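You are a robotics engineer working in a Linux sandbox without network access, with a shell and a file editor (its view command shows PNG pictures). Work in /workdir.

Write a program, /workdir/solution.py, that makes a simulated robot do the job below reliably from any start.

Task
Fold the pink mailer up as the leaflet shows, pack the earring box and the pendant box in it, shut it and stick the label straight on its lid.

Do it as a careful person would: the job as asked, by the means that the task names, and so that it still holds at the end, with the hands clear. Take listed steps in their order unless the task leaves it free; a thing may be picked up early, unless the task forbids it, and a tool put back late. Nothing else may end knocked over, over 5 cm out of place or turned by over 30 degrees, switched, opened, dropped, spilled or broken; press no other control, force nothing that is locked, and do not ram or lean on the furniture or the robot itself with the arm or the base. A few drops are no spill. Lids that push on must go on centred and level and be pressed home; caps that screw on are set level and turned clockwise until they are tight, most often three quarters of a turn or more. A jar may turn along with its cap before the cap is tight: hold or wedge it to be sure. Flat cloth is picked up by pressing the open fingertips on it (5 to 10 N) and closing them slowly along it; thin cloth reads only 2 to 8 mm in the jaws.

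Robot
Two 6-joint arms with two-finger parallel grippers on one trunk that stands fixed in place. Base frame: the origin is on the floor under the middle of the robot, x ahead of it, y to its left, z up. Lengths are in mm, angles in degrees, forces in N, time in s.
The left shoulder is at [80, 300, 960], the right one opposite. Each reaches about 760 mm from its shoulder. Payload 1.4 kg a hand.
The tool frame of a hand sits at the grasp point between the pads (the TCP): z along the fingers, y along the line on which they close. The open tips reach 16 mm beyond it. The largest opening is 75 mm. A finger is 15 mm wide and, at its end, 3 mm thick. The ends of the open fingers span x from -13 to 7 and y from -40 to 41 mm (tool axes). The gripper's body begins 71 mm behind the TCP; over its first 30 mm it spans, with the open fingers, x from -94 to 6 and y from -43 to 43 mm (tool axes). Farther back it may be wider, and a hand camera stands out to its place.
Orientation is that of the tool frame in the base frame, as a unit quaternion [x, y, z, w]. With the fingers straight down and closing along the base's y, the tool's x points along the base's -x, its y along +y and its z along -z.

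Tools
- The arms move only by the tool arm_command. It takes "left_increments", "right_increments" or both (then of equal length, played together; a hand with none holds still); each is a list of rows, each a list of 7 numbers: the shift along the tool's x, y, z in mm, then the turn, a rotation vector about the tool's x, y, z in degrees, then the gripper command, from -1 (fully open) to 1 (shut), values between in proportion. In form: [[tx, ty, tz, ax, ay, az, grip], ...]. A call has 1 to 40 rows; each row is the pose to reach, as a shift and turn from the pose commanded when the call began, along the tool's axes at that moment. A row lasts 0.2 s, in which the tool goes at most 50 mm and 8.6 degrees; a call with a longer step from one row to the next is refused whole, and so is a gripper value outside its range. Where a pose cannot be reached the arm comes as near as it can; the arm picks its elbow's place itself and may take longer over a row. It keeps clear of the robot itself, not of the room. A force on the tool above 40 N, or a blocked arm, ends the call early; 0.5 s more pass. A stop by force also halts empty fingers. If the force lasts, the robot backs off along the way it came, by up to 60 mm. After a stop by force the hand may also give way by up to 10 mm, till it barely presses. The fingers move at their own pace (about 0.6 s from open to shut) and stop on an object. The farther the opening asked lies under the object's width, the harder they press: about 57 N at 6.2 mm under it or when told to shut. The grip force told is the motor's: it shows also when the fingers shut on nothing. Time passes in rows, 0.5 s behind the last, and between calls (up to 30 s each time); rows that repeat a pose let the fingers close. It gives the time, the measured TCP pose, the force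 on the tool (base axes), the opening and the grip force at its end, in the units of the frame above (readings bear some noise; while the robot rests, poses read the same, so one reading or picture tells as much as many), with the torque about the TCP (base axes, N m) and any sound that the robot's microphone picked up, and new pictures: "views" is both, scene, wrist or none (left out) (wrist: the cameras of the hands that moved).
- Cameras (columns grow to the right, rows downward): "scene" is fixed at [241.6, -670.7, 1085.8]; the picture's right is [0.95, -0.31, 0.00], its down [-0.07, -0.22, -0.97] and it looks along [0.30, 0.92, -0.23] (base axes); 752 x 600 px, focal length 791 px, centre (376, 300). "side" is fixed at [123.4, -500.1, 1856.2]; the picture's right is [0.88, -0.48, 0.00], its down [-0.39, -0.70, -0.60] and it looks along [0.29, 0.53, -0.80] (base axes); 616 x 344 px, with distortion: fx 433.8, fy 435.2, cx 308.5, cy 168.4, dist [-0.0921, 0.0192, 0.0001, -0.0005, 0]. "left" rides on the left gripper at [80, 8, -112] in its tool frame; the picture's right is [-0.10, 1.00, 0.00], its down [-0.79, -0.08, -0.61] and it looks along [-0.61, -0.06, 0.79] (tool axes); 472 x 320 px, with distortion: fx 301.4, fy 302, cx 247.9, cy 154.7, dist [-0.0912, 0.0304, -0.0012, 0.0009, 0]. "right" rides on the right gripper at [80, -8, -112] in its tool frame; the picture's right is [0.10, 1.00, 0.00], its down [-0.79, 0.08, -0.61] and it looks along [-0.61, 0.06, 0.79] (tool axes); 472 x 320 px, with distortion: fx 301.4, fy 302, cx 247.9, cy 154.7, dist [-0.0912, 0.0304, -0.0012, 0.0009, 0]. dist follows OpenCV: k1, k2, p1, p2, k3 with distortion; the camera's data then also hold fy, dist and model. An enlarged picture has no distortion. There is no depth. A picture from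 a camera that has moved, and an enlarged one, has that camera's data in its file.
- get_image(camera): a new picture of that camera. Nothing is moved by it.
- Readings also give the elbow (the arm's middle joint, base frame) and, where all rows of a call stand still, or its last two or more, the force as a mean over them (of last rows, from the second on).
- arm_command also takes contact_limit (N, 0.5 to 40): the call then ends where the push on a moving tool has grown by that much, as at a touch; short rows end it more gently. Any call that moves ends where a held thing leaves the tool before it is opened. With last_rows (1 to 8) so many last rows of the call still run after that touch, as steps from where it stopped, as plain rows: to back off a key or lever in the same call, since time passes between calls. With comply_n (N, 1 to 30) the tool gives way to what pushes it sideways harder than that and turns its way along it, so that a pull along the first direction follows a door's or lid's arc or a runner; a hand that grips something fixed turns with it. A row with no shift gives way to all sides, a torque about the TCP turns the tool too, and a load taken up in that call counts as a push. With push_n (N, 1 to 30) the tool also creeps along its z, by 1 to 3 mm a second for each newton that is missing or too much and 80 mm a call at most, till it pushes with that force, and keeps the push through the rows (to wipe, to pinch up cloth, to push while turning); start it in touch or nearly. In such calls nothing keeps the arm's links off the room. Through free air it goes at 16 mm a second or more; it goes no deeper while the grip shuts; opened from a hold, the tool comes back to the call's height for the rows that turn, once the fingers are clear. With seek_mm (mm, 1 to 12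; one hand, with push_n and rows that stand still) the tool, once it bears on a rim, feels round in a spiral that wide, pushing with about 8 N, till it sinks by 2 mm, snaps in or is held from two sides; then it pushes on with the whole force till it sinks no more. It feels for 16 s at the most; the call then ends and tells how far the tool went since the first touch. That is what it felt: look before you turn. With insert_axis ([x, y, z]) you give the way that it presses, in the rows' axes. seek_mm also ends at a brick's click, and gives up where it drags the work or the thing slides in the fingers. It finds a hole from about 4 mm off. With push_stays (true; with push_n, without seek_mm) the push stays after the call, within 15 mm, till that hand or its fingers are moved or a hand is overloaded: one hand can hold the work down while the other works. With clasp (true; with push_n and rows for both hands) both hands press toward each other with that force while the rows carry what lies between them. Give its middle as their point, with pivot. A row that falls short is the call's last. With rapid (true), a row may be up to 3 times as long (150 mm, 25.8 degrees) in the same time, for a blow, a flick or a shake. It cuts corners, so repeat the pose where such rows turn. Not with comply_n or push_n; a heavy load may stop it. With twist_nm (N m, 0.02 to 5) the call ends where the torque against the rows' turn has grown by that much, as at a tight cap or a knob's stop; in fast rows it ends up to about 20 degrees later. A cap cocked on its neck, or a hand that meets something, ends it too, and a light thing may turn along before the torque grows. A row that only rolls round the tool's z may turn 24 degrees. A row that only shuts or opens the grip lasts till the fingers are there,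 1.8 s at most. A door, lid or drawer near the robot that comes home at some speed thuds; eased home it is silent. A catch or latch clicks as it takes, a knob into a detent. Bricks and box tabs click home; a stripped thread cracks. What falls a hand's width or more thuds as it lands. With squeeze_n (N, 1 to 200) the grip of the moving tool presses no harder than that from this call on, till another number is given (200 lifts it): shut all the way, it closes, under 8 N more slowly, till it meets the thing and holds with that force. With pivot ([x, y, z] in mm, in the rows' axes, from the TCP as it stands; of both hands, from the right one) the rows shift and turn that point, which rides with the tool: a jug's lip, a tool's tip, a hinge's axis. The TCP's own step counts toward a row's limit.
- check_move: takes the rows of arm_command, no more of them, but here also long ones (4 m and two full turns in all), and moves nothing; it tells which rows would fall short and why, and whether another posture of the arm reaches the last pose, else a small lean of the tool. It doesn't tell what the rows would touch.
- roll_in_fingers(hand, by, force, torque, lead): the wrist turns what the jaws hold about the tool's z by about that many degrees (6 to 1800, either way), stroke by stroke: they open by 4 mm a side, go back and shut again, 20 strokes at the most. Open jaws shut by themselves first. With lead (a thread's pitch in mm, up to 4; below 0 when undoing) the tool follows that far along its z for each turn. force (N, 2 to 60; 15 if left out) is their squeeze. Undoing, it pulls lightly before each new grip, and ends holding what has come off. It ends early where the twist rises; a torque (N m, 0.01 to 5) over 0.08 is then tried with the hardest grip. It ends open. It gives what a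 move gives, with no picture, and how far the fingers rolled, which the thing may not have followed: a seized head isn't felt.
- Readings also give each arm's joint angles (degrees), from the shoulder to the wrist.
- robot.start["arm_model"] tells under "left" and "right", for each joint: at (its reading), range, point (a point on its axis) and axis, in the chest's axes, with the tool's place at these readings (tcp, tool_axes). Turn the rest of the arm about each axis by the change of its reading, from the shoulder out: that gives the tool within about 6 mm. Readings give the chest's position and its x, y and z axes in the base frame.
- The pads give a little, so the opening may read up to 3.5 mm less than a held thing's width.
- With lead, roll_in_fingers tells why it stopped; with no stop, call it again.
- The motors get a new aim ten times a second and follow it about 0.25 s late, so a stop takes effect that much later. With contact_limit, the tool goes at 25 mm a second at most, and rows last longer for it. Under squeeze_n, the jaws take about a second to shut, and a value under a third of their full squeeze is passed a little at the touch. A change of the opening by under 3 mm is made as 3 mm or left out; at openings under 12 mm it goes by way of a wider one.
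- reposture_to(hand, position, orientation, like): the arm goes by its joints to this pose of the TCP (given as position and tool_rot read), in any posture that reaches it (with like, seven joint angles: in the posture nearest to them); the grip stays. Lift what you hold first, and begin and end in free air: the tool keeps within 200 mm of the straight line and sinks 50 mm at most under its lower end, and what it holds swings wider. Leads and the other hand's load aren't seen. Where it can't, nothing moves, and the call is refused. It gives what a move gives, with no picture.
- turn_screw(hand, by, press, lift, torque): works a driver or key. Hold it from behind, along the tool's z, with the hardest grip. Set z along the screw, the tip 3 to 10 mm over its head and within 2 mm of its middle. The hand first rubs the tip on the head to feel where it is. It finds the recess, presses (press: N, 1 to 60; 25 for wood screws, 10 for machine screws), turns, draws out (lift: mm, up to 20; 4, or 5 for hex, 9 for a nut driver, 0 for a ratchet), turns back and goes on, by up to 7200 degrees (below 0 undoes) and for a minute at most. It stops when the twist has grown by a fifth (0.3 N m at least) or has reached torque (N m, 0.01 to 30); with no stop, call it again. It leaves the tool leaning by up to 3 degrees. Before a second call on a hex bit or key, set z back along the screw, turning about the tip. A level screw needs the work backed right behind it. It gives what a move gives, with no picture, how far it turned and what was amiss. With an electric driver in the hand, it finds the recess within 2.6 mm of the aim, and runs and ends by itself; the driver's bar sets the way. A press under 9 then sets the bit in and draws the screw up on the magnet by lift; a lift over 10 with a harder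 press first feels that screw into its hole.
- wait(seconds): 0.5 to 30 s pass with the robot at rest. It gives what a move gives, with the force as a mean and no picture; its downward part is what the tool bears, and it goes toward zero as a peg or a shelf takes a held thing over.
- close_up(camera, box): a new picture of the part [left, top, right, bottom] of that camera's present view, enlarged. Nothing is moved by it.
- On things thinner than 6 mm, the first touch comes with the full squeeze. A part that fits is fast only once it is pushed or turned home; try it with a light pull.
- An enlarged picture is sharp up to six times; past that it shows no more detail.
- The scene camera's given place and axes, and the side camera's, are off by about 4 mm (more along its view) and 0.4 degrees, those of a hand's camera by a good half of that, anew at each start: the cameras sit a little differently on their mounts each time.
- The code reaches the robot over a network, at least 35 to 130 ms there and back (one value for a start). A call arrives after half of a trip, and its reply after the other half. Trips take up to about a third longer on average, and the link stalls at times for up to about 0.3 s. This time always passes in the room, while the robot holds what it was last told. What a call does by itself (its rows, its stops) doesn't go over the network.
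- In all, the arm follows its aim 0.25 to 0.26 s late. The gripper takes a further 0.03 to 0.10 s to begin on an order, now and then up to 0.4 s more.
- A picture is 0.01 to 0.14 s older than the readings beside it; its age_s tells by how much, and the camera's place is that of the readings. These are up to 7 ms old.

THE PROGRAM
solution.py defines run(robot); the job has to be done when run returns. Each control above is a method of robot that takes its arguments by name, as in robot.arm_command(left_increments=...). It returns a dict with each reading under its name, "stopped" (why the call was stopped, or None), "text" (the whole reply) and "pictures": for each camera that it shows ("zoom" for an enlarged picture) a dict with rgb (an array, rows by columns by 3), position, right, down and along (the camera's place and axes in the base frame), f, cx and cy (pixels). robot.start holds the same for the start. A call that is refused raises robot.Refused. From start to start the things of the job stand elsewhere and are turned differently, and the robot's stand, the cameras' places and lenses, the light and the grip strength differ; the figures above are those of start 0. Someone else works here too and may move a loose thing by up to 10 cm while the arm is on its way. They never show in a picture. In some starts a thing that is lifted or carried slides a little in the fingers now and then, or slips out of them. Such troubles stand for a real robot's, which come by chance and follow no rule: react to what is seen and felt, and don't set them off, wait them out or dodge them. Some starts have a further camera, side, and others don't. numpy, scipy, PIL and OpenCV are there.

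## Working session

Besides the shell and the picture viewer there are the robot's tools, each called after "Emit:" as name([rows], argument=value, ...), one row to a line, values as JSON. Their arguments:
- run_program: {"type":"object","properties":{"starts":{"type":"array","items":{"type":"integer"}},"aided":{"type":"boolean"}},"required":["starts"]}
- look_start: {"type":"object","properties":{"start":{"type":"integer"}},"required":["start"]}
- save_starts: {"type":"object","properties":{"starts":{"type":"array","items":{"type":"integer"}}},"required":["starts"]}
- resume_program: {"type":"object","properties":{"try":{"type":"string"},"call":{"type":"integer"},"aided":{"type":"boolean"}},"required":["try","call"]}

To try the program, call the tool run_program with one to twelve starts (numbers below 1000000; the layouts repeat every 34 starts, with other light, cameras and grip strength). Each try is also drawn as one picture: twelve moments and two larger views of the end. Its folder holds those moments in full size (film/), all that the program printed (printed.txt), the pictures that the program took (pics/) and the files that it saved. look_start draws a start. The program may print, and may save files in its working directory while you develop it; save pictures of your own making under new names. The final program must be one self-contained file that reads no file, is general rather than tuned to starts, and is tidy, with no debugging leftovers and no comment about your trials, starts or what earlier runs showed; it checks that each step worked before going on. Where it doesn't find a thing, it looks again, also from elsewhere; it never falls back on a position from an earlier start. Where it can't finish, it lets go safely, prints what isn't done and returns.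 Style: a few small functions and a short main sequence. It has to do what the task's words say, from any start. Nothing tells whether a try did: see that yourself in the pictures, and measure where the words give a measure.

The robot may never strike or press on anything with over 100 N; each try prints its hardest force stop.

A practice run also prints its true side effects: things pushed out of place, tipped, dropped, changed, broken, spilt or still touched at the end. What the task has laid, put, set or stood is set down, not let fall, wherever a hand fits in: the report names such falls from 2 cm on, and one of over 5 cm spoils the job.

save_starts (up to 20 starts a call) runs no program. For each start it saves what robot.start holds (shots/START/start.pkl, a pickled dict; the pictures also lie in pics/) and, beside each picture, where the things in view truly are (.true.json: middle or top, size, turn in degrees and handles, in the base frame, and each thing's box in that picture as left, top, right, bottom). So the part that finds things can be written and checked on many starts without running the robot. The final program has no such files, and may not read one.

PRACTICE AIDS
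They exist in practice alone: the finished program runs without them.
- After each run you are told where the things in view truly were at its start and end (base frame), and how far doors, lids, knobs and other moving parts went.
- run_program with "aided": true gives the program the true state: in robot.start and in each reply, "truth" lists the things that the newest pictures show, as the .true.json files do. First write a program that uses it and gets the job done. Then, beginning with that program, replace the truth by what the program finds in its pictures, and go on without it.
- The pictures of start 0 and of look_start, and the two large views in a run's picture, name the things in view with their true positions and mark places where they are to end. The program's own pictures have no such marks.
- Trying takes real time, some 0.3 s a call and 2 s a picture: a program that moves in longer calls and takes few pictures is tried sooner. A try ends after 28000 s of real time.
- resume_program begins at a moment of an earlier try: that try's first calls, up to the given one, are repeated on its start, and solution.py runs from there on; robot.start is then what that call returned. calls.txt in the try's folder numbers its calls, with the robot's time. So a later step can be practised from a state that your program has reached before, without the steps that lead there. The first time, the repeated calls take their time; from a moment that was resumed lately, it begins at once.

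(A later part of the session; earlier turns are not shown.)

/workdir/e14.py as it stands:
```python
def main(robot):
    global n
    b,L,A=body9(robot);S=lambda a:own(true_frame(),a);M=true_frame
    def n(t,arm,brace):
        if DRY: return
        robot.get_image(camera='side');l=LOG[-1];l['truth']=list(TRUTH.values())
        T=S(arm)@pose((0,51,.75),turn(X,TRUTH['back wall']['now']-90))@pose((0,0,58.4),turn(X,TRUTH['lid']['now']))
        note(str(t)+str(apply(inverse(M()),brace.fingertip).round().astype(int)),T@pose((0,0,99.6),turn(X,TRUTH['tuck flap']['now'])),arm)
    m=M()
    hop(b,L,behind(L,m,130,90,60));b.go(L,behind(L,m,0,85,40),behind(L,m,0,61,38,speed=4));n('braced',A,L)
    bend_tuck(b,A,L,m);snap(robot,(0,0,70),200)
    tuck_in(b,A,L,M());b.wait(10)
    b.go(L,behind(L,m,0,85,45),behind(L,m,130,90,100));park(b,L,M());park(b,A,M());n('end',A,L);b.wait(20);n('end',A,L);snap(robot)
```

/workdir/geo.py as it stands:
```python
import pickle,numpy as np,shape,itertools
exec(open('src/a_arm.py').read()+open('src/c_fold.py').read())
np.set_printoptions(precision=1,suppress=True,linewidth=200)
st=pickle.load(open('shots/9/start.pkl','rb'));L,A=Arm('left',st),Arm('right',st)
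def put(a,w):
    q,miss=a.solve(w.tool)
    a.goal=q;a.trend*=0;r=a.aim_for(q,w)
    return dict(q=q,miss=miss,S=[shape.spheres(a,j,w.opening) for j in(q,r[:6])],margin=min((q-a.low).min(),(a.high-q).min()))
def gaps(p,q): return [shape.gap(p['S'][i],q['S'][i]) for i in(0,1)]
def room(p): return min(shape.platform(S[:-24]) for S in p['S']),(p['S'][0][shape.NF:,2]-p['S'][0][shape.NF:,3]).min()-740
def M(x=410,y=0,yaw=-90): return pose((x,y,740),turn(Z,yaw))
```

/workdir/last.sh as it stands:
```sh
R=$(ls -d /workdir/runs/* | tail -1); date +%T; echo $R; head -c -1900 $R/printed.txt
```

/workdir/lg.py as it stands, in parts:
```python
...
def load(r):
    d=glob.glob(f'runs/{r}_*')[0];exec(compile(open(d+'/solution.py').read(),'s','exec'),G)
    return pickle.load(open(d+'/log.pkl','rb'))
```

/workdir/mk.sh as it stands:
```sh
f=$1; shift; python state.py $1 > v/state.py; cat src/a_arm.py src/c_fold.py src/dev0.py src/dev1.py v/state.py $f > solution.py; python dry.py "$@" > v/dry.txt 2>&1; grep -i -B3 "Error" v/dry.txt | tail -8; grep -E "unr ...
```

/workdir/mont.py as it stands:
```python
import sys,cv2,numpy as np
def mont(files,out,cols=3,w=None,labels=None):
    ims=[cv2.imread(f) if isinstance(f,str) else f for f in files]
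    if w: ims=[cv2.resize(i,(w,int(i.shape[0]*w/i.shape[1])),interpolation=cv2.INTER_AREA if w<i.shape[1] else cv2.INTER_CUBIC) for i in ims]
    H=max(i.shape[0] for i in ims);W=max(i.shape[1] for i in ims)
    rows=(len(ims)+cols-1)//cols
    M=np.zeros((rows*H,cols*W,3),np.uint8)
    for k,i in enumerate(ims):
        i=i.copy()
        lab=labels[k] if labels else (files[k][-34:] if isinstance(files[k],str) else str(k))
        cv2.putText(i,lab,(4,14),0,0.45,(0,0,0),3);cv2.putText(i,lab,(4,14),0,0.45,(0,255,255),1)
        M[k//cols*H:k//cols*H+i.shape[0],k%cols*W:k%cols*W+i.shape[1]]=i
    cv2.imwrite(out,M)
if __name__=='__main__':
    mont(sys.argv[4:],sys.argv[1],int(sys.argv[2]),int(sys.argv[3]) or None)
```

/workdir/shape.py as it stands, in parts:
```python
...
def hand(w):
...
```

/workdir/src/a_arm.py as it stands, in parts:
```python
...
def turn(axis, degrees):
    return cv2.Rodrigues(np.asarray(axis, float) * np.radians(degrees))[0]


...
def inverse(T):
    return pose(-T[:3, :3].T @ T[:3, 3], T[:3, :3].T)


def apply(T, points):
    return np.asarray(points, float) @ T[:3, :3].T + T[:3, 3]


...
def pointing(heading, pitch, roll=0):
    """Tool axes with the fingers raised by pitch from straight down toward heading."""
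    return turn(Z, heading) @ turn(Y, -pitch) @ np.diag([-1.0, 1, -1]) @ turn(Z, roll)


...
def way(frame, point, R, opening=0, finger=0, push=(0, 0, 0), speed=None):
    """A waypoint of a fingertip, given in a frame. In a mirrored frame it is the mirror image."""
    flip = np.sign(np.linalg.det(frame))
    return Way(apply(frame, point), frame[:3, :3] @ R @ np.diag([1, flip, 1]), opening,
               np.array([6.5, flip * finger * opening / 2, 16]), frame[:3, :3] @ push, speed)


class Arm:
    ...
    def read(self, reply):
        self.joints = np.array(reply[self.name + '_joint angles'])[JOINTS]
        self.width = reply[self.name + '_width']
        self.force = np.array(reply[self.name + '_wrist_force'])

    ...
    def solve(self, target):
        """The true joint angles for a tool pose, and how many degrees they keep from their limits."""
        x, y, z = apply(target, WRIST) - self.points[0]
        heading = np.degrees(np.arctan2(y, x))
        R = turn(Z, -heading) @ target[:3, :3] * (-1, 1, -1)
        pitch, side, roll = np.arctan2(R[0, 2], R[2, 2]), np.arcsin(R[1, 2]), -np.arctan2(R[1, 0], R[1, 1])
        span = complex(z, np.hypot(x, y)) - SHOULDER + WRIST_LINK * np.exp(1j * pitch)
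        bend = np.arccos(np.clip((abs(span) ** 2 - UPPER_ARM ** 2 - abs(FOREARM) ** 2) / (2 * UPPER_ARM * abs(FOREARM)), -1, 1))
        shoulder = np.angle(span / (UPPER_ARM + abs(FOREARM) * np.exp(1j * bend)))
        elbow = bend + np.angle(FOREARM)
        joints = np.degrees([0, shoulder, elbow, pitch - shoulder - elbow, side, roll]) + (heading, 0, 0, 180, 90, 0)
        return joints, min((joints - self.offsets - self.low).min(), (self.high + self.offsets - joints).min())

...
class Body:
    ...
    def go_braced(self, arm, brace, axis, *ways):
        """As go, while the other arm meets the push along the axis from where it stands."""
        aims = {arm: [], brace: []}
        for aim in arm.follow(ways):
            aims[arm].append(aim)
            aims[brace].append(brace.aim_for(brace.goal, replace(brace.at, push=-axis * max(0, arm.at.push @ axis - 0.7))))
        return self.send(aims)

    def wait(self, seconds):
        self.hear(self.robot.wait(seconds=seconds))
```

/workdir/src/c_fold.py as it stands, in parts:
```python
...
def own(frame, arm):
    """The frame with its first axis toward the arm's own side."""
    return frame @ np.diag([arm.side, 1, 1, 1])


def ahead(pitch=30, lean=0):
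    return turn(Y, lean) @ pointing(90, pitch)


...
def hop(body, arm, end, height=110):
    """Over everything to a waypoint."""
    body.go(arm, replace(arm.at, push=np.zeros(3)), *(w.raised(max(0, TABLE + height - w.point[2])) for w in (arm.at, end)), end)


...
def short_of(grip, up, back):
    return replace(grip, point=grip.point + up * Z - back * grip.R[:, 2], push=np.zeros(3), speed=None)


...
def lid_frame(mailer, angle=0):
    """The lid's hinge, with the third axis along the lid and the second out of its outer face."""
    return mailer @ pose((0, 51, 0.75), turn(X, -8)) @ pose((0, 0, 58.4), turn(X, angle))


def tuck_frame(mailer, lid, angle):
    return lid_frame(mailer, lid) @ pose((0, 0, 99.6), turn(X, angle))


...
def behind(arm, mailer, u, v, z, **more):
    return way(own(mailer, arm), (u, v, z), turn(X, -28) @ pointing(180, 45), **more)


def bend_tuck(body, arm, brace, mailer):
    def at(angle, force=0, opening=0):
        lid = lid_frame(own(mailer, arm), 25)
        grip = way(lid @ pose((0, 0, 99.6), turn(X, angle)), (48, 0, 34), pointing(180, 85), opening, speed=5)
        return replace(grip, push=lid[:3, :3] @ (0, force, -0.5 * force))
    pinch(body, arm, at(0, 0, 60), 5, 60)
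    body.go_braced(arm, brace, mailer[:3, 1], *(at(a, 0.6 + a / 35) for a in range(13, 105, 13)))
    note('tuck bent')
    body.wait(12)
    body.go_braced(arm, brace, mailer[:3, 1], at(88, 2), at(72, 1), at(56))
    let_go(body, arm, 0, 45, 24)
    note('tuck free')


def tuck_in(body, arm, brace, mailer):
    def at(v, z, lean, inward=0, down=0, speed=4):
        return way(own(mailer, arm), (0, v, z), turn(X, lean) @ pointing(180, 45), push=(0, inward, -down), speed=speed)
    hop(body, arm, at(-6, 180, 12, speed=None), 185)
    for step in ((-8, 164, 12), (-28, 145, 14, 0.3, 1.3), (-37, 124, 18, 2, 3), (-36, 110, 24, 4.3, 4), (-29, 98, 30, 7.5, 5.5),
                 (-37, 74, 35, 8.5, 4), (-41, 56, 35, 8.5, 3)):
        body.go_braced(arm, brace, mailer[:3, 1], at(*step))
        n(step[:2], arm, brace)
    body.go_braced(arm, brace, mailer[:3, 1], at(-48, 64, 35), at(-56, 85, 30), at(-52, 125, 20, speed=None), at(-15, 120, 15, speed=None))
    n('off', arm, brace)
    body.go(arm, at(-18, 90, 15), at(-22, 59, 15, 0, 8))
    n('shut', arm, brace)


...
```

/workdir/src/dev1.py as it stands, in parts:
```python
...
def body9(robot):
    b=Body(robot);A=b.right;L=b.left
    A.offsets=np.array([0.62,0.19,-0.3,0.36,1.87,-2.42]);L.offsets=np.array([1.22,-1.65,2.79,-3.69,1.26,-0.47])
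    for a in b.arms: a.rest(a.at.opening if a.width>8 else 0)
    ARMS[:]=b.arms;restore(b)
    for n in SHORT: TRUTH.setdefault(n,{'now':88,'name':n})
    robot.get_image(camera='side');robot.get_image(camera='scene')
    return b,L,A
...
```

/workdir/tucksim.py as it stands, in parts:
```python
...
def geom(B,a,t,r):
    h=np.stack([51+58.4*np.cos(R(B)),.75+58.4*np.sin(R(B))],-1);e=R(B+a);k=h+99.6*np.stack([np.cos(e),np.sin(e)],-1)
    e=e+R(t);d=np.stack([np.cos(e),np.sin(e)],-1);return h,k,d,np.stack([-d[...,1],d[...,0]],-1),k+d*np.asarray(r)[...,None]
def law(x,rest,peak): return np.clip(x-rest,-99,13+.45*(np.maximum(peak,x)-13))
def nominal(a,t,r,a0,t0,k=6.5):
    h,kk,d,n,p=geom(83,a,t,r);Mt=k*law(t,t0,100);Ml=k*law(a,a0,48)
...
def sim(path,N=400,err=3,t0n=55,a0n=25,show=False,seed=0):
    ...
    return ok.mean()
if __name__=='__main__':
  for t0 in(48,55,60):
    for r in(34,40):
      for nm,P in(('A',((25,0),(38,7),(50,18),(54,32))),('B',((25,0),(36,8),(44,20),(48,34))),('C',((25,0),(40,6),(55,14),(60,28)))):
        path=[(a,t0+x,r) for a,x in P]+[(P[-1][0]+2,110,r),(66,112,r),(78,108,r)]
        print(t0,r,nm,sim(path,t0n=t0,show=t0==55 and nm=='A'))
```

```bash
cd /workdir && cat > g1.py <<'E'
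from geo import *
def chain(a,W): return min(a.solve(w.tool)[1] for w in W)
for x in(400,450):
  for y in(-70,0,70):
    for yaw in(-30,-50,-70,-90):
      m=M(x,y,yaw);o=[]
      for arm in(L,A):
       for l0,l1 in((0,-14),(25,0),(25,25)):
        best=[]
        for p in(50,60,70,80,90):
          T=lambda l,a:tuck_frame(own(m,arm),l,a);W=[way(T(l,a),(48,0,34),pointing(180,p)) for l,a in((l0,0),(l0,55),(l1,50),(l1,100))];W+=[short_of(W[0],5,50),short_of(W[1],0,40)]
          best.append((round(chain(arm,W)),p))
        o.append('%4d/%d'%max(best))
      print(x,y,yaw,*o,'brace',round(chain(L,[behind(L,m,0,85,40)])),'stroke',round(chain(A,[way(own(m,A),(0,v,z),turn(X,l)@pointing(180,45)) for v,z,l in((-6,180,12),(-30,98,30),(-41,56,35))])))
E
python g1.py
```

```text
400 -70 -30   23/60    3/50  -15/90  -60/60  -55/50  -72/80 brace 55 stroke -48
400 -70 -50   21/50   -3/50  -25/90  -42/50  -47/60  -58/70 brace 52 stroke -11
400 -70 -70   12/50  -10/50  -25/90  -32/50  -19/50  -55/80 brace 33 stroke 27
400 -70 -90   12/50   -5/90  -13/90    3/60  -14/80  -45/90 brace -19 stroke 19
400 0 -30   18/50   -7/50  -31/90  -57/50  -68/50  -73/80 brace 49 stroke -32
400 0 -50   10/50  -15/50  -41/90  -36/50  -18/50  -66/80 brace 46 stroke 9
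400 0 -70    3/50  -23/50  -35/90  -24/50   -7/70  -54/60 brace 39 stroke 33
400 0 -90    6/80   -7/90  -18/90    6/80   -7/90  -18/90 brace -19 stroke 30
400 70 -30   18/50  -19/50  -50/90  -40/50  -54/50  -75/80 brace 46 stroke -22
400 70 -50   -1/50  -29/50  -62/90  -30/50  -13/50  -47/50 brace 42 stroke 21
400 70 -70   -5/50  -30/90  -41/90  -19/70    1/70  -29/80 brace 37 stroke 43
400 70 -90    3/60  -14/80  -45/90   12/50   -5/90  -13/90 brace -19 stroke 43
450 -70 -30   26/60    9/50  -10/90  -61/60  -73/80  -73/80 brace 65 stroke -50
450 -70 -50   24/50    2/50  -18/90  -41/50  -51/50  -74/80 brace 48 stroke -14
450 -70 -70   17/50   -4/50  -15/90  -31/50   -8/50  -58/50 brace -5 stroke 26
450 -70 -90   16/70    4/90   -3/90  -16/70   -5/80  -41/80 brace -19 stroke 30
450 0 -30   25/50   -1/50  -24/90  -55/60  -73/80  -74/80 brace 59 stroke -36
450 0 -50   14/50   -9/50  -30/90  -36/50  -26/50  -59/50 brace 46 stroke 4
450 0 -70    9/50  -13/80  -22/90  -24/50    0/60  -45/60 brace 12 stroke 38
450 0 -90   14/70    1/90   -7/90   14/70    1/90   -7/90 brace -19 stroke 39
450 70 -30   17/50  -11/50  -38/90  -41/50  -56/50  -75/80 brace 52 stroke -24
450 70 -50    5/50  -20/50  -40/90  -30/50  -19/50  -40/50 brace 41 stroke -4
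450 70 -70    4/50  -16/90  -26/90  -19/60    9/70  -25/80 brace 16 stroke 36
450 70 -90  -16/70   -5/80  -41/80   16/70    4/90   -3/90 brace -19 stroke 51
```

```bash
cd /workdir && cat > g1.py <<'E'
from geo import *
import tucksim as t
for a,th in((25,0),(36,6),(37,14),(37,30),(37,50),(36,70),(34,88),(32,104)):
    h,kk,d,n,p=t.geom(83,a,th,54);Mt=6.5*t.law(th,0,13);Ml=6.5*t.law(a,25,48)
    print(a,th,p.round(),np.linalg.solve(np.array([[-(p-kk)[1],(p-kk)[0]],[-(p-h)[1],(p-h)[0]]]),[Mt,Ml]).round(1))
for p,l in((18,50),(10,45),(0,45),(-10,45),(0,55),(15,55),(-10,55)):
    e=ahead(p,l)@(-.83,0,-.56);print(p,l,e.round(2),np.degrees(np.arctan2(e[2],e[1])).round(),[[round(A.solve(way(M(x,y,yaw),(0,-5,z),ahead(p,l)).tool)[1]) for z in(205,110)] for x,y,yaw in((380,-6,-82),(400,0,-70),(450,0,-70),(400,70,-70))])
E
python g1.py
```

```text
25 0 [ 11. 205.] [-0. -0.]
36 6 [-21. 190.] [ 1.6 -3.5]
37 14 [-29. 184.] [ 3.6 -6.1]
37 30 [-38. 172.] [ 3.5 -4.9]
37 50 [-45. 154.] [ 3.8 -4.3]
36 70 [-44. 137.] [ 4.3 -4. ]
34 88 [-36. 125.] [ 4.8 -4. ]
32 104 [-26. 115.] [ 5.3 -4.1]
18 50 [0.6 0.6 0.5] 39.0 [[50, 50], [43, 43], [41, 41], [47, 47]]
10 45 [0.5 0.7 0.5] 34.0 [[50, 50], [37, 45], [23, 38], [36, 48]]
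0 45 [0.4 0.8 0.4] 26.0 [[37, 45], [15, 34], [-19, 9], [7, 26]]
-10 45 [0.3 0.9 0.3] 17.0 [[18, 36], [-19, 8], [-19, -19], [-19, -19]]
0 55 [0.5 0.8 0.3] 21.0 [[35, 35], [19, 33], [-19, 10], [18, 32]]
15 55 [0.6 0.7 0.4] 33.0 [[43, 43], [36, 36], [35, 35], [41, 41]]
-10 55 [0.3 0.9 0.2] 14.0 [[23, 32], [-19, 7], [-20, -19], [-19, -19]]
```

```bash
cd /workdir && python - <<'E'
s=open('src/c_fold.py').read()
a=s.index('def bend_tuck');b=s.index('def tuck_in')
s=s[:a]+'''def bend_tuck(body, arm, brace, mailer):
    """Buckles the tuck flap by pressing on its edge with the slanting side of the fingers."""
    def at(v, z, pitch, inward=0, down=0, speed=4):
        return replace(way(own(mailer, arm), (0, v, z), ahead(pitch, 54), push=(0, inward, -down), speed=speed), tip=np.array([-27, 0, -9]))
    hop(body, arm, at(22, 222, 3, speed=None), 225)
    for step in ((11, 205, 3), (-18, 191, 3, 0.6, 2.8), (-29, 184, 4, 3, 6), (-38, 172, 6, 3.5, 5), (-45, 154, 9, 3.8, 4.3), (-44, 137, 12, 4.3, 4),
                 (-36, 125, 15, 4.8, 4), (-26, 115, 20, 5.3, 4)):
        body.go_braced(arm, brace, mailer[:3, 1], at(*step))
        n(step[:2], arm, brace)
    body.wait(12)
    body.go_braced(arm, brace, mailer[:3, 1], at(-32, 140, 14, 2, 2), at(-28, 168, 8), at(-28, 215, 8, speed=None))
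    n('tuck free', arm, brace)


'''+s[b:]
s=s.replace("hop(body, arm, at(-6, 180, 12, speed=None), 185)","hop(body, arm, at(-6, 180, 12, speed=None), 195)")
open('src/c_fold.py','w').write(s)
E
sh mk.sh e14.py 052:165
```

```text
(no output)
```

Emit:
resume_program(try="052_start9", call=165, aided=true)

```text
start 9: the program ran to its end; ended at 620 s after 53 calls; force stops 0; side effects: none; picture: runs/056_start9/film.png
truly, at the start (base frame, mm): pink mailer middle [398.0, 17.0, 741.0], turned -76.0 degrees; earring box middle [448.0, 272.0, 749.0], turned 8.0 degrees; pink mailer inside top [402.0, 18.0, 742.0], turned -76.0 degrees; pendant box middle [369.0, 354.0, 749.0], turned 118.0 degrees; label middle [578.0, -217.0, 802.0], turned -81.0 degrees; black clay slug middle [435.0, -420.0, 747.0], turned -90.0 degrees; white clay slug middle [435.0, -485.0, 747.0], turned -90.0 degrees; pink mailer left inner wall middle [355.0, 183.0, 741.0], turned to -0.0 degrees (shut 90.0, open 0.0); pink mailer left front ear middle [297.0, 95.0, 741.0], turned to -0.0 degrees (shut 90.0, open 0.0); pink mailer left wall top middle [363.0, 154.0, 741.0], turned to -0.0 degrees (shut 90.0, open 0.0); pink mailer left outer wall middle [370.0, 124.0, 741.0], turned to -0.0 degrees (shut 90.0, open 0.0); purple clay slug middle [505.0, -425.0, 747.0], turned -90.0 degrees; pink clay slug middle [505.0, -490.0, 747.0], turned -90.0 degrees; pink mailer left back ear middle [449.0, 134.0, 741.0], turned to 0.0 degrees (shut 90.0, open 0.0); pink mailer front wall middle [321.0, -3.0, 741.0], turned to 0.0 degrees (shut 90.0, open 0.0); daisy clay bead middle [435.0, 370.0, 748.0], turned -90.0 degrees
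truly, at the end (base frame, mm): pink mailer middle [411.0, 2.0, 741.0], turned -83.0 degrees; earring box middle [407.0, 48.0, 751.0], turned -85.0 degrees; pink mailer inside top [415.0, 3.0, 742.0], turned -83.0 degrees; pendant box middle [410.0, -14.0, 751.0], turned 96.0 degrees; label middle [578.0, -217.0, 802.0], turned -81.0 degrees; daisy clay bead middle [435.0, 370.0, 748.0], turned -90.0 degrees; brass spacer bead middle [435.0, 430.0, 744.0], turned -90.0 degrees; label stand middle [580.0, -217.0, 771.0], turned -81.0 degrees; pink mailer right lid wing middle [429.0, -69.0, 824.0], turned to 90.8 degrees (shut 90.0, open 0.0); pink mailer right wall top middle [421.0, -76.0, 799.0], turned to 82.4 degrees (shut 90.0, open 0.0); pink mailer right outer wall middle [421.0, -78.0, 770.0], turned to 89.5 degrees (shut 90.0, open 0.0); pink mailer right back ear middle [453.0, -72.0, 771.0], turned to 89.6 degrees (shut 90.0, open 0.0); pink mailer right inner wall middle [420.0, -73.0, 771.0], turned to 96.9 degrees (shut 90.0, open 0.0); white clay bead middle [505.0, 370.0, 745.0], turned -90.0 degrees; pink mailer right front ear middle [392.0, -80.0, 769.0], turned to 89.4 degrees (shut 90.0, open 0.0); pen finial middle [425.0, 500.0, 747.0], turned -90.0 degrees
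truly, parts that move: pink mailer left inner wall turns from 90 (shut) to 0 (open) degrees: -0 at the start, -0 to 96.9 on the way, 96.4 at the end; pink mailer left front ear turns from 90 (shut) to 0 (open) degrees: -0 at the start, -0 to -0 on the way, -0 at the end; pink mailer left wall top turns from 90 (shut) to 0 (open) degrees: -0 at the start, -0 to 82.8 on the way, 82.8 at the end; pink mailer left outer wall turns from 90 (shut) to 0 (open) degrees: -0 at the start, -0 to 89.5 on the way, 89.5 at the end; pink mailer left back ear turns from 90 (shut) to 0 (open) degrees: 0 at the start, 0 to 89.7 on the way, 89.4 at the end; pink mailer front wall turns from 90 (shut) to 0 (open) degrees: 0 at the start, 0 to 88.9 on the way, 88.8 at the end; pink mailer left lid wing turns from 90 (shut) to 0 (open) degrees: 92 at the start, 91.8 to 92.2 on the way, 92.2 at the end; pink mailer tuck flap turns from 90 (shut) to 0 (open) degrees: 0.3 at the start, -0.7 to 3.6 on the way, 1.2 at the end
170 braced[-588  143   34] [235 -25 -45] M380,-6,741,-82,0 F88 B88 Lid88 Tk88 lFE88 rFE89 lBE89 rBE89 lO90 lT83 lI96 rO90 rT82 rI97 lW92 rW91
173 (11, 205)[-589  143   35] [ 0 33 54] M380,-6,742,-82,1 Lid29
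175 (-18, 191)[-588  137   34] [ 0 26 51] M397,-5,741,-81,0 F89 Lid45 Tk3
177 (-29, 184)[-598  103   34] [ 1 23 50] M412,-9,741,-82,0 Lid55 Tk4
179 (-38, 172)[-598   99   34] [ 1 22 50] M413,-9,741,-82,0 Lid58
181 (-45, 154)[-597   90   35] [ 2 21 50] M419,-7,741,-82,0 Lid64
183 (-44, 137)[-597   72   35] [ 1 12 54] M434,-5,741,-82,0 Lid68 Tk3
185 (-36, 125)[-584  100   33] [-1  4 57] M451,2,741,-77,0 Lid69
187 (-26, 115)[-569  145   32] [-5 -5 55] M462,8,741,-71,0
190 tuck free[-569  163   33] [-19  84 109] Lid70
194 (-8, 164)[-568  164   33] [ 0 20 22] Lid40
196 (-28, 145)[-568  165   34] [ 2 15 14] Lid55
198 (-37, 124)[-569  164   34] [ 7 10  1] Lid63
200 (-36, 110)[-564  164   35] [ 8 13 -5] M469,10,741,-69,0 Lid69
202 (-29, 98)[-542  203   35] [ 8 12 -6] M487,15,741,-61,0 Lid71
204 (-37, 74)[-540  202   35] [ 8 11 -5] M493,17,741,-60,0 Lid76
206 (-41, 56)[-536  207   35] [ 8 11 -5] M497,20,741,-59,0 Lid81
208 off[-585  114   34] [  4   6 -24] M433,4,741,-79,0 B83 Lid48
210 shut[-585  114   34] [  2  -4 -65] B89 Lid79
215 end[-367   10  114] [235  42 -65] M411,2,741,-83,0 B91 Lid77 rBE90
217 end[-368    9  113] [236  46 -66]
```

```bash
cd /workdir && . ./last.sh; python - <<'E'
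import pickle,numpy as np
L=pickle.load(open('/workdir/runs/056_start9/log.pkl','rb'))
for l in L:
    if 'left_wrist_force' in l and l['n']<176: print(l['n'],l['left_position'],l['left_joint angles'],l['right_position'],l['state'] and (np.round(l['state'][0][2]),np.round(l['state'][0][4]),np.round(l['state'][1][4])))
print(L[0]['arm_model']['left']['point'],L[0]['arm_model']['left']['at'])
E
```

```text
09:14:39
/workdir/runs/056_start9
165 [332.6, 230.8, 868.9] [5.8, -17.9, 0.0, 155.7, -0.2, 82.5, 26.3] [392.0, -244.3, 866.9] []
168 [453.8, 460.1, 813.3] [-8.8, 57.2, 0.0, 66.2, 70.2, 138.7, 68.5] [391.1, -244.7, 866.1] (array([ -8.,  56.,  69.,  67., 140.,  68.]), array([451., 135., 800.]), array([ 398., -241.,  850.]))
169 [438.4, 593.1, 784.0] [-24.7, 60.5, 0.0, 66.6, 48.1, 139.9, 43.0] [390.7, -244.9, 865.7] (array([-24.,  58.,  70.,  44., 141.,  43.]), array([440.,   2., 778.]), array([ 398., -241.,  850.]))
171 [439.1, 593.8, 784.4] [-24.8, 60.4, 0.0, 66.7, 47.8, 139.9, 42.9] [373.7, 0.9, 961.0] (array([-24.,  58.,  70.,  44., 141.,  43.]), array([440.,   2., 778.]), array([402.,  -3., 962.]))
172 [439.0, 593.8, 784.5] [-24.8, 60.4, 0.0, 66.7, 47.8, 139.9, 42.9] [365.1, -0.1, 950.9] (array([-24.,  58.,  70.,  44., 141.,  43.]), array([440.,   2., 778.]), array([391.,  -4., 945.]))
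174 [438.9, 593.9, 784.6] [-24.8, 60.4, 0.0, 66.7, 47.8, 139.8, 42.9] [335.4, -5.7, 924.8] (array([-24.,  58.,  70.,  44., 141.,  43.]), array([440.,   2., 778.]), array([362.,  -9., 931.]))
[[60.0, 300.0, -40.9], [78.4, 292.1, 0.0], [78.4, 292.1, 0.0], [90.4, 287.0, 263.7], [319.6, 189.2, 302.9], [356.0, 173.7, 228.9], [319.7, 189.2, 193.6]] [23.12, 2.85, 0.0, 91.97, 85.14, 90.08, 22.61]
```

View /workdir/runs/056_start9/film.png

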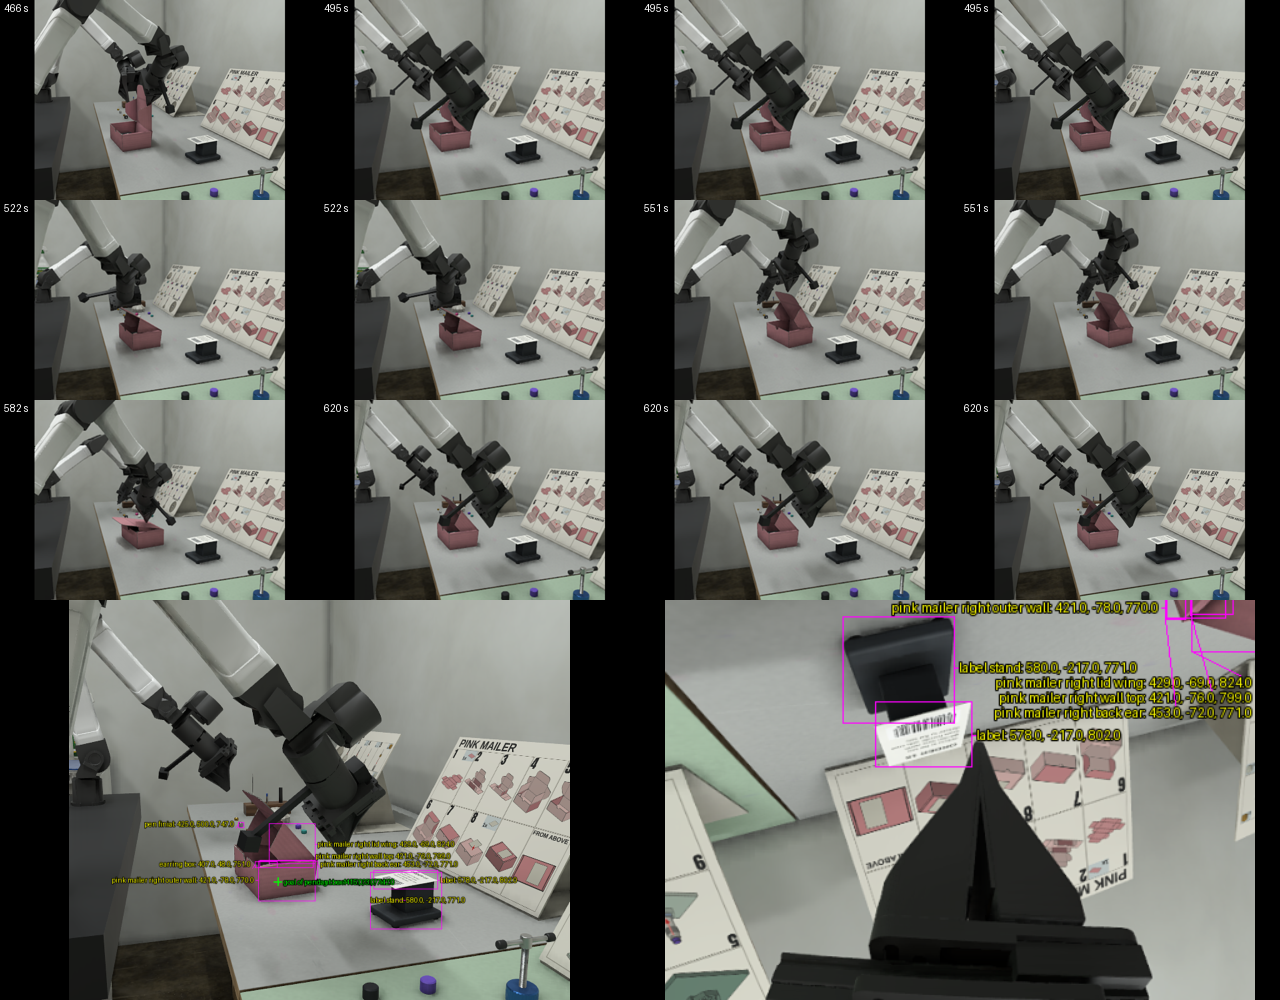

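```bash
cd /workdir && python - <<'E'
from geo import *
print(L.chain(np.array([0,0,90,90,90,0.]))[2],L.low,L.high, ahead(3,54)[:,1])
E
```

```text
[[ 0.  0. -1.]
 [-0.  1.  0.]
 [-0.  1. -0.]
 [-0.  1. -0.]
 [ 1.  0.  0.]
 [-0.  0.  1.]] [-148.  -88.   33.  -88.    2. -118.] [173. 118. 175.  88. 178. 118.] [-0.6  0.   0.8]
```

```bash
cd /workdir && python - <<'E'
s=open('src/a_arm.py').read()
s=s.replace("joints = np.degrees([0, shoulder, elbow, pitch - shoulder - elbow, side, roll]) + (heading, 0, 0, 180, 90, 0)","joints = np.degrees([0, shoulder, elbow, pitch - shoulder - elbow, self.side * side, self.side * roll]) + (self.side * heading, 0, 0, 180, 90, 0)")
open('src/a_arm.py','w').write(s)
s=open('src/c_fold.py').read()
s=s.replace("ahead(pitch, 54), push=(0, inward, -down), speed=speed), tip=np.array([-27, 0, -9]))","ahead(pitch, 48), push=(0, inward, -down), speed=speed), tip=np.array([-27, -7 * arm.side, -9]))")
open('src/c_fold.py','w').write(s)
s=open('src/dev1.py').read().replace("{'now':88,","{'now':83,");open('src/dev1.py','w').write(s)
s=open('e14.py').read().replace("robot.get_image(camera='side');","robot.get_image(camera='side');robot.get_image(camera='left');");open('e14.py','w').write(s)
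E
sh mk.sh e14.py 052:165
```

```text
TIGHT r:main513/tuck_in/go_braced armsCmd 27
TIGHT l:main513/tuck_in/go_braced armsCmd 27
```

Emit:
resume_program(try="052_start9", call=165, aided=true)

```text
start 9: the program ran to its end; ended at 620 s after 74 calls; force stops 0; side effects: none; picture: runs/057_start9/film.png
truly, at the start (base frame, mm): pink mailer middle [398.0, 17.0, 741.0], turned -76.0 degrees; earring box middle [448.0, 272.0, 749.0], turned 8.0 degrees; pink mailer inside top [402.0, 18.0, 742.0], turned -76.0 degrees; pendant box middle [369.0, 354.0, 749.0], turned 118.0 degrees; label middle [578.0, -217.0, 802.0], turned -81.0 degrees; black clay slug middle [435.0, -420.0, 747.0], turned -90.0 degrees; white clay slug middle [435.0, -485.0, 747.0], turned -90.0 degrees; pink mailer left inner wall middle [355.0, 183.0, 741.0], turned to -0.0 degrees (shut 90.0, open 0.0); pink mailer left front ear middle [297.0, 95.0, 741.0], turned to -0.0 degrees (shut 90.0, open 0.0); pink mailer left wall top middle [363.0, 154.0, 741.0], turned to -0.0 degrees (shut 90.0, open 0.0); pink mailer left outer wall middle [370.0, 124.0, 741.0], turned to -0.0 degrees (shut 90.0, open 0.0); purple clay slug middle [505.0, -425.0, 747.0], turned -90.0 degrees; pink clay slug middle [505.0, -490.0, 747.0], turned -90.0 degrees; pink mailer left back ear middle [449.0, 134.0, 741.0], turned to 0.0 degrees (shut 90.0, open 0.0); pink mailer front wall middle [321.0, -3.0, 741.0], turned to 0.0 degrees (shut 90.0, open 0.0); daisy clay bead middle [435.0, 370.0, 748.0], turned -90.0 degrees
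truly, at the end (base frame, mm): pink mailer middle [393.0, -13.0, 741.0], turned -60.0 degrees; earring box middle [374.0, 25.0, 751.0], turned -61.0 degrees; label middle [578.0, -217.0, 802.0], turned -81.0 degrees; label stand middle [580.0, -217.0, 771.0], turned -81.0 degrees; pink mailer right wall top middle [433.0, -81.0, 799.0], turned to 82.3 degrees (shut 90.0, open 0.0); pink mailer right lid wing middle [447.0, -65.0, 838.0], turned to 90.8 degrees (shut 90.0, open 0.0); pink mailer left lid wing middle [374.0, 59.0, 838.0], turned to 91.8 degrees (shut 90.0, open 0.0); pink mailer left wall top middle [354.0, 55.0, 799.0], turned to 82.8 degrees (shut 90.0, open 0.0); pink mailer right front ear middle [405.0, -97.0, 771.0], turned to 89.4 degrees (shut 90.0, open 0.0); pink mailer right outer wall middle [434.0, -83.0, 770.0], turned to 89.5 degrees (shut 90.0, open 0.0); pink mailer right inner wall middle [432.0, -78.0, 771.0], turned to 96.9 degrees (shut 90.0, open 0.0); pink mailer left front ear middle [326.0, 39.0, 771.0], turned to 89.4 degrees (shut 90.0, open 0.0); pink mailer left outer wall middle [352.0, 57.0, 770.0], turned to 89.5 degrees (shut 90.0, open 0.0); pink mailer right back ear middle [461.0, -64.0, 771.0], turned to 89.5 degrees (shut 90.0, open 0.0); pink mailer left inner wall middle [355.0, 53.0, 771.0], turned to 96.5 degrees (shut 90.0, open 0.0); pink mailer left back ear middle [382.0, 71.0, 771.0], turned to 89.6 degrees (shut 90.0, open 0.0)
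truly, parts that move: pink mailer left inner wall turns from 90 (shut) to 0 (open) degrees: -0 at the start, -0 to 96.5 on the way, 96.5 at the end; pink mailer left front ear turns from 90 (shut) to 0 (open) degrees: -0 at the start, -0 to 89.5 on the way, 89.4 at the end; pink mailer left wall top turns from 90 (shut) to 0 (open) degrees: -0 at the start, -0 to 82.8 on the way, 82.8 at the end; pink mailer left outer wall turns from 90 (shut) to 0 (open) degrees: -0 at the start, -0 to 89.5 on the way, 89.5 at the end; pink mailer left back ear turns from 90 (shut) to 0 (open) degrees: 0 at the start, 0 to 89.8 on the way, 89.6 at the end; pink mailer front wall turns from 90 (shut) to 0 (open) degrees: 0 at the start, 0 to 88.9 on the way, 82.7 at the end; pink mailer right lid wing turns from 90 (shut) to 0 (open) degrees: 91 at the start, 90.8 to 91 on the way, 90.8 at the end; pink mailer right wall top turns from 90 (shut) to 0 (open) degrees: 82.4 at the start, 82.3 to 82.4 on the way, 82.3 at the end
171 braced[-1 59 34] [235 -36  52] M380,-6,741,-82,0 F83 B83 Lid25 Tk83 lFE89 rFE83 lBE89 rBE89 lO90 lT83 lI96 rO90 rT82 rI97 lW92 rW91
175 (11, 205)[ 0 60 34] [ 0  2 55] Lid26
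178 (-18, 191)[ 0 60 34] [ 0  6 52] M380,-6,742,-82,1 Lid39 Tk2 lBE90 rBE90
181 (-29, 184)[-1 56 34] [ 2  7 50] M383,-6,742,-82,1 Lid46 Tk4
184 (-38, 172)[ 0 57 35] [ 2  9 49] M383,-6,743,-82,2 Lid51 Tk5
187 (-45, 154)[-1 56 34] [ 1 10 47] Lid60 Tk9
190 (-44, 137)[ 0 60 33] [ 2 21 39] M384,-5,747,-82,7 F89 B82 Lid73 Tk12
193 (-36, 125)[-1 60 34] [-1  3 55] M381,-8,741,-80,0 Lid40 Tk90
196 (-26, 115)[-1 61 35] [ 1 -9 32] M367,-15,751,-73,11 Lid36 Tk121
200 tuck free[ 5 62 35] [-1 68 36] M373,-6,741,-79,0 Lid29 Tk74
205 (-8, 164)[ 5 63 35] [ 0 18 25] 
208 (-28, 145)[ 6 63 36] [ 4  2 45] Lid34 Tk75
211 (-37, 124)[ 6 58 35] [ 4  3 43] M377,-7,741,-77,0 B83 Lid43 Tk87
214 (-36, 110)[ 5 55 35] [ 4  3 42] M374,-9,741,-75,0 Lid45 Tk108
217 (-29, 98)[ 4 59 39] [  7 -20  61] M356,-24,745,-61,4 Lid24 Tk124
220 (-37, 74)[ 2 55 42] [  9 -70  20] M350,-24,741,-63,0 B82 Lid18 Tk79
223 (-41, 56)[ 1 55 42] [  7 -76  24] M350,-24,741,-64,0 Lid19 Tk84 rFE89
226 off[ 8 60 35] [-17 -35  43] M376,-18,743,-64,3 Lid24 Tk74
229 shut[ 8 58 35] [-11 -46 106] M379,-19,741,-62,0 F83 Lid43 Tk96 lFE90
235 end[-238  -22  108] [231   4  47] M393,-13,741,-60,0 B83 Lid44 Tk97 lFE89
238 end[-237  -22  109] [232   4  46]
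```

```bash
cd /workdir && python - <<'E'
s=open('tucksim.py').read()
s=s.replace("def law(x,rest,peak): return np.clip(x-rest,-99,13+.45*(np.maximum(peak,x)-13))","def law(x,rest,peak):\n    p=np.maximum(peak,x)-13;return np.clip((x-rest)/(13+.45*p),-1,1)*(180+.75*p)/6.5")
s=s[:s.index("if __name__")]+'''if __name__=='__main__':
  for t0 in(45,52,60):
    for r in(37,):
      for nm,P in(('A',((25,0),(38,10),(48,24),(52,38))),('B',((25,0),(35,10),(42,22),(46,36)))):
        path=[(a,t0+x,r) for a,x in P]+[(P[-1][0]+2,106,r),(66,108,r),(80,106,r)]
        print(t0,r,nm,sim(path,t0n=t0,show=t0==52 and nm=='B'))
'''
open('tucksim.py','w').write(s)
E
python tucksim.py; python g1.py | head -8; python mont.py v/m.png 3 500 runs/057*/film/0[4-9]*
```

```text
45 37 A 0.8575
45 37 B 0.8525
52 37 A 0.94
(25, 52, 37) [ -7. 166.] [-0. -0.]
(35, 62, 37) [-26. 147.] [ 0.4 -1.3]
(42, 74, 37) [-34. 128.] [ 1.5 -2.4]
(46, 88, 37) [-34. 114.] [ 3.  -3.4]
(48, 106, 37) [-27. 103.] [ 5.  -4.5]
(66, 108, 37) [-36.  74.] [ 6.2 -3.4]
(80, 106, 37) [-38.  51.] [ 6.6 -1.9]
lost 0.015 clear [ 0.  3. 10. 16.] tipz [21. 34. 48.] r [28. 37. 46.] peak [109. 118.] fz [43. 51. 60.]
52 37 B 0.9525
60 37 A 0.9675
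60 37 B 0.97
25 0 [ 11. 205.] [-0. -0.]
36 6 [-21. 190.] [  7.4 -13.2]
37 14 [-29. 184.] [  9.6 -14.8]
37 30 [-38. 172.] [ 5.4 -7.3]
37 50 [-45. 154.] [ 4.1 -4.6]
36 70 [-44. 137.] [ 3.6 -3.6]
34 88 [-36. 125.] [ 3.6 -3.2]
32 104 [-26. 115.] [ 3.6 -3. ]
```

View /workdir/v/m.png

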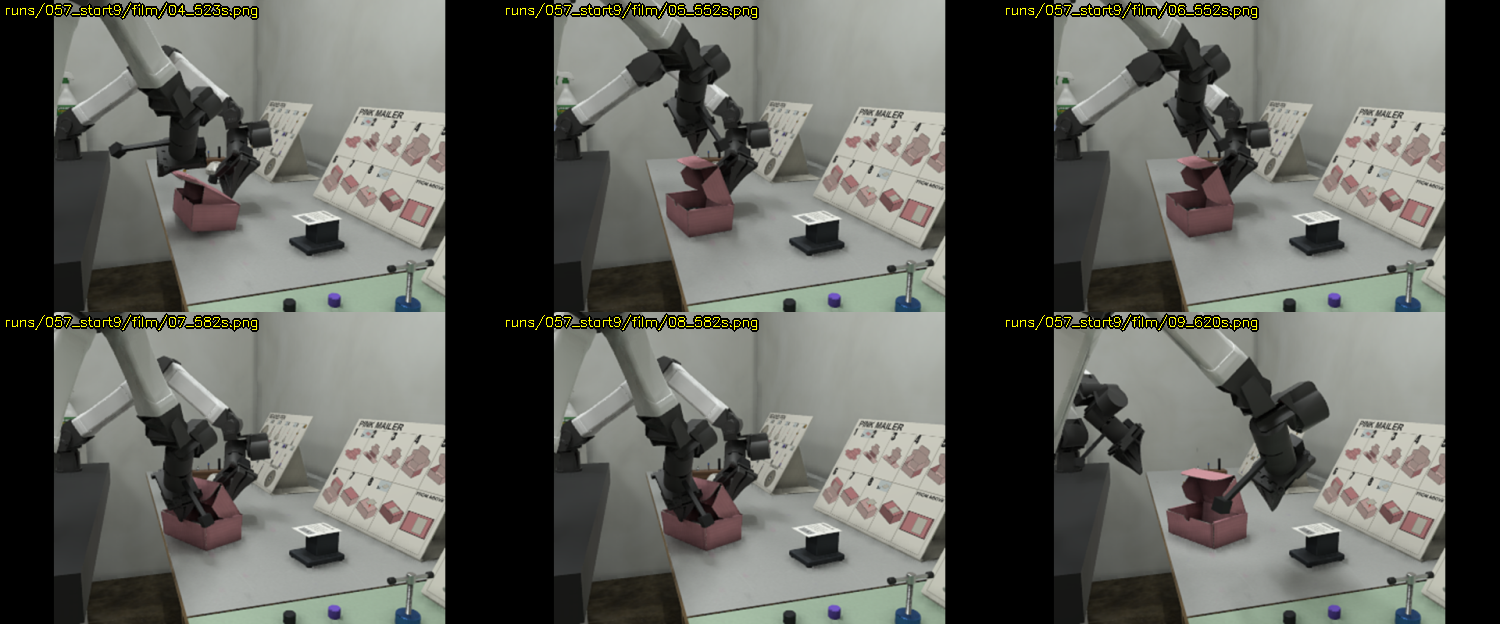

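```bash
cd /workdir && cat > g1.py <<'E'
from geo import *
def chain(a,W): return round(min(a.solve(w.tool)[1] for w in W))
for x in(390,460):
  for y in(40,80):
    for yaw in(-100,-110,-120):
      m=M(x,y,yaw);T=lambda l,a:tuck_frame(own(m,A),l,a);o=[]
      for p in(50,60):
        W=[way(T(l,a),(48,0,30),pointing(180,p)) for l,a in((0,0),(25,56),(-14,100),(50,36))];W+=[short_of(W[0],5,50),short_of(W[1],0,40)];o.append(chain(A,W))
      h=way(own(m,L),(50,-51,40),pointing(180,50));br=behind(A,m,0,62,45);St=[way(own(m,L),(0,v,z),turn(X,l)@pointing(180,45)) for v,z,l in((-6,180,12),(-28,102,26),(-41,56,35))]
      print(x,y,yaw,'crease',o,'hold',chain(L,[h]),round(min(gaps(put(L,h),put(A,w))[0] for w in W[:3])),round(room(put(L,h))[0]),'brace',chain(A,[behind(A,m,0,85,45)]),'far',put(A,br)['S'][0][:,0].max().round(),'stroke',chain(L,St),[round(gaps(put(L,w),put(A,br))[0]) for w in St],round(room(put(L,St[2]))[0]))
E
python g1.py
```

```text
390 40 -100 crease [-7, -16] hold 39 83 152 brace 18 far 577.0 stroke 23 [84, 99, 101] 80
390 40 -110 crease [1, -10] hold 21 83 167 brace 40 far 552.0 stroke 27 [84, 99, 101] 86
390 40 -120 crease [10, -2] hold 6 83 183 brace 44 far 522.0 stroke 20 [84, 99, 101] 97
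390 80 -100 crease [1, -8] hold 29 83 152 brace 9 far 573.0 stroke 19 [84, 99, 101] 80
390 80 -110 crease [8, -2] hold 12 83 167 brace 35 far 548.0 stroke 24 [84, 99, 101] 86
390 80 -120 crease [16, 6] hold -3 83 183 brace 47 far 521.0 stroke 9 [84, 99, 101] 97
460 40 -100 crease [0, -5] hold 35 83 221 brace -19 far 632.0 stroke 38 [71, 87, 85] 146
460 40 -110 crease [5, -3] hold 17 83 235 brace -10 far 625.0 stroke 31 [84, 99, 101] 155
460 40 -120 crease [13, 3] hold 2 83 250 brace 28 far 596.0 stroke 13 [84, 99, 101] 165
460 80 -100 crease [6, 0] hold 26 83 221 brace -19 far 619.0 stroke 35 [66, 81, 79] 149
460 80 -110 crease [12, 4] hold 9 83 235 brace -19 far 621.0 stroke 23 [84, 99, 101] 155
460 80 -120 crease [19, 9] hold -5 83 251 brace 22 far 592.0 stroke 4 [84, 99, 101] 165
```

```bash
cd /workdir && cat > g1.py <<'E'
from geo import *
def chain(a,W): return round(min(a.solve(w.tool)[1] for w in W))
def lidgap(R,z):
    w=way(np.eye(4),(0,60,z),R);H=shape.hand(0);P=apply(w.tool,H[:,:3]);T=inverse(lid_frame(np.eye(4),25));Q=apply(T,P);k=(abs(Q[:,0])<80)&(Q[:,2]>0)&(Q[:,2]<160)
    B=apply(inverse(lid_frame(np.eye(4),0)),P);kb=(B[:,2]<0)
    return round((Q[k,1]-H[k,3]).min()),round((B[kb,1]-H[kb,3]).min(),1)
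BR=[(l,p) for l in(15,22,28) for p in(45,58)];print([(b,lidgap(turn(X,-b[0])@pointing(180,b[1]),45)) for b in BR])
for x in(390,460):
  for y in(-40,0,40):
    for yaw in(-90,-100,-110):
      m=M(x,y,yaw);T=lambda l,a:tuck_frame(own(m,A),l,a);o=[]
      for p in(50,65):
        W=[way(T(l,a),(48,0,30),pointing(180,p)) for l,a in((0,0),(15,56),(-35,100),(50,20))];W+=[short_of(W[0],5,50),short_of(W[1],0,40)];o.append([chain(A,[w]) for w in W])
      print(x,y,yaw,'crease',*o,'brace',[chain(A,[way(own(m,A),(0,80,45),turn(X,-l)@pointing(180,p))]) for l,p in BR])
E
python g1.py
```

```text
[((15, 45), (-2, np.float64(-1.1))), ((15, 58), (-10, np.float64(-11.0))), ((22, 45), (4, np.float64(0.1))), ((22, 58), (-2, np.float64(-10.7))), ((28, 45), (6, np.float64(0.7))), ((28, 58), (3, np.float64(-10.5)))]
390 -40 -90 crease [24, 16, 35, 4, 9, 10] [23, 18, 33, 5, 16, 14] brace [36, 30, 21, 28, 3, 26]
390 -40 -100 crease [40, 13, 30, 4, 26, 6] [26, 12, 29, 0, 24, 5] brace [43, 32, 39, 29, 30, 27]
390 -40 -110 crease [44, 13, 25, 8, 41, 6] [32, 8, 22, -2, 28, 0] brace [46, 37, 41, 33, 38, 30]
390 0 -90 crease [29, 20, 39, 9, 15, 13] [25, 21, 37, 8, 23, 15] brace [31, 31, 15, 28, -10, 25]
390 0 -100 crease [42, 19, 34, 11, 33, 11] [29, 16, 28, 3, 26, 8] brace [44, 35, 37, 31, 27, 28]
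390 0 -110 crease [47, 20, 30, 16, 44, 13] [36, 13, 22, 3, 32, 5] brace [48, 40, 43, 36, 39, 32]
390 40 -90 crease [33, 26, 44, 16, 20, 18] [27, 24, 36, 10, 25, 18] brace [24, 32, 5, 29, -19, 22]
390 40 -100 crease [44, 25, 39, 19, 38, 17] [33, 19, 29, 7, 29, 13] brace [42, 37, 32, 33, 21, 30]
390 40 -110 crease [50, 27, 36, 24, 47, 20] [41, 18, 23, 9, 36, 11] brace [50, 43, 45, 39, 40, 35]
460 -40 -90 crease [-19, 31, 39, 18, -19, 24] [14, 34, 32, 21, -19, 29] brace [-19, 7, -19, -19, -19, -19]
460 -40 -100 crease [25, 27, 44, 17, 13, 19] [26, 26, 39, 12, 24, 21] brace [15, 31, -19, 24, -19, 10]
460 -40 -110 crease [43, 26, 41, 18, 33, 18] [31, 21, 31, 8, 28, 15] brace [36, 36, 24, 32, 11, 29]
460 0 -90 crease [-19, 34, 41, 22, -19, 27] [18, 32, 37, 20, 2, 31] brace [-19, 4, -19, -19, -19, -19]
460 0 -100 crease [24, 32, 46, 22, 16, 23] [28, 25, 38, 13, 26, 23] brace [9, 33, -19, 23, -19, 10]
460 0 -110 crease [44, 31, 43, 25, 39, 23] [35, 22, 31, 11, 31, 18] brace [32, 38, 21, 34, 7, 31]
460 40 -90 crease [-19, 39, 44, 28, -19, 31] [18, 32, 41, 20, 8, 32] brace [-19, -5, -19, -19, -19, -19]
460 40 -100 crease [20, 37, 48, 29, 14, 29] [31, 26, 38, 15, 28, 26] brace [-3, 30, -19, 19, -19, 5]
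460 40 -110 crease [41, 38, 45, 32, 40, 30] [38, 24, 32, 15, 35, 22] brace [27, 41, 14, 37, -2, 33]
```

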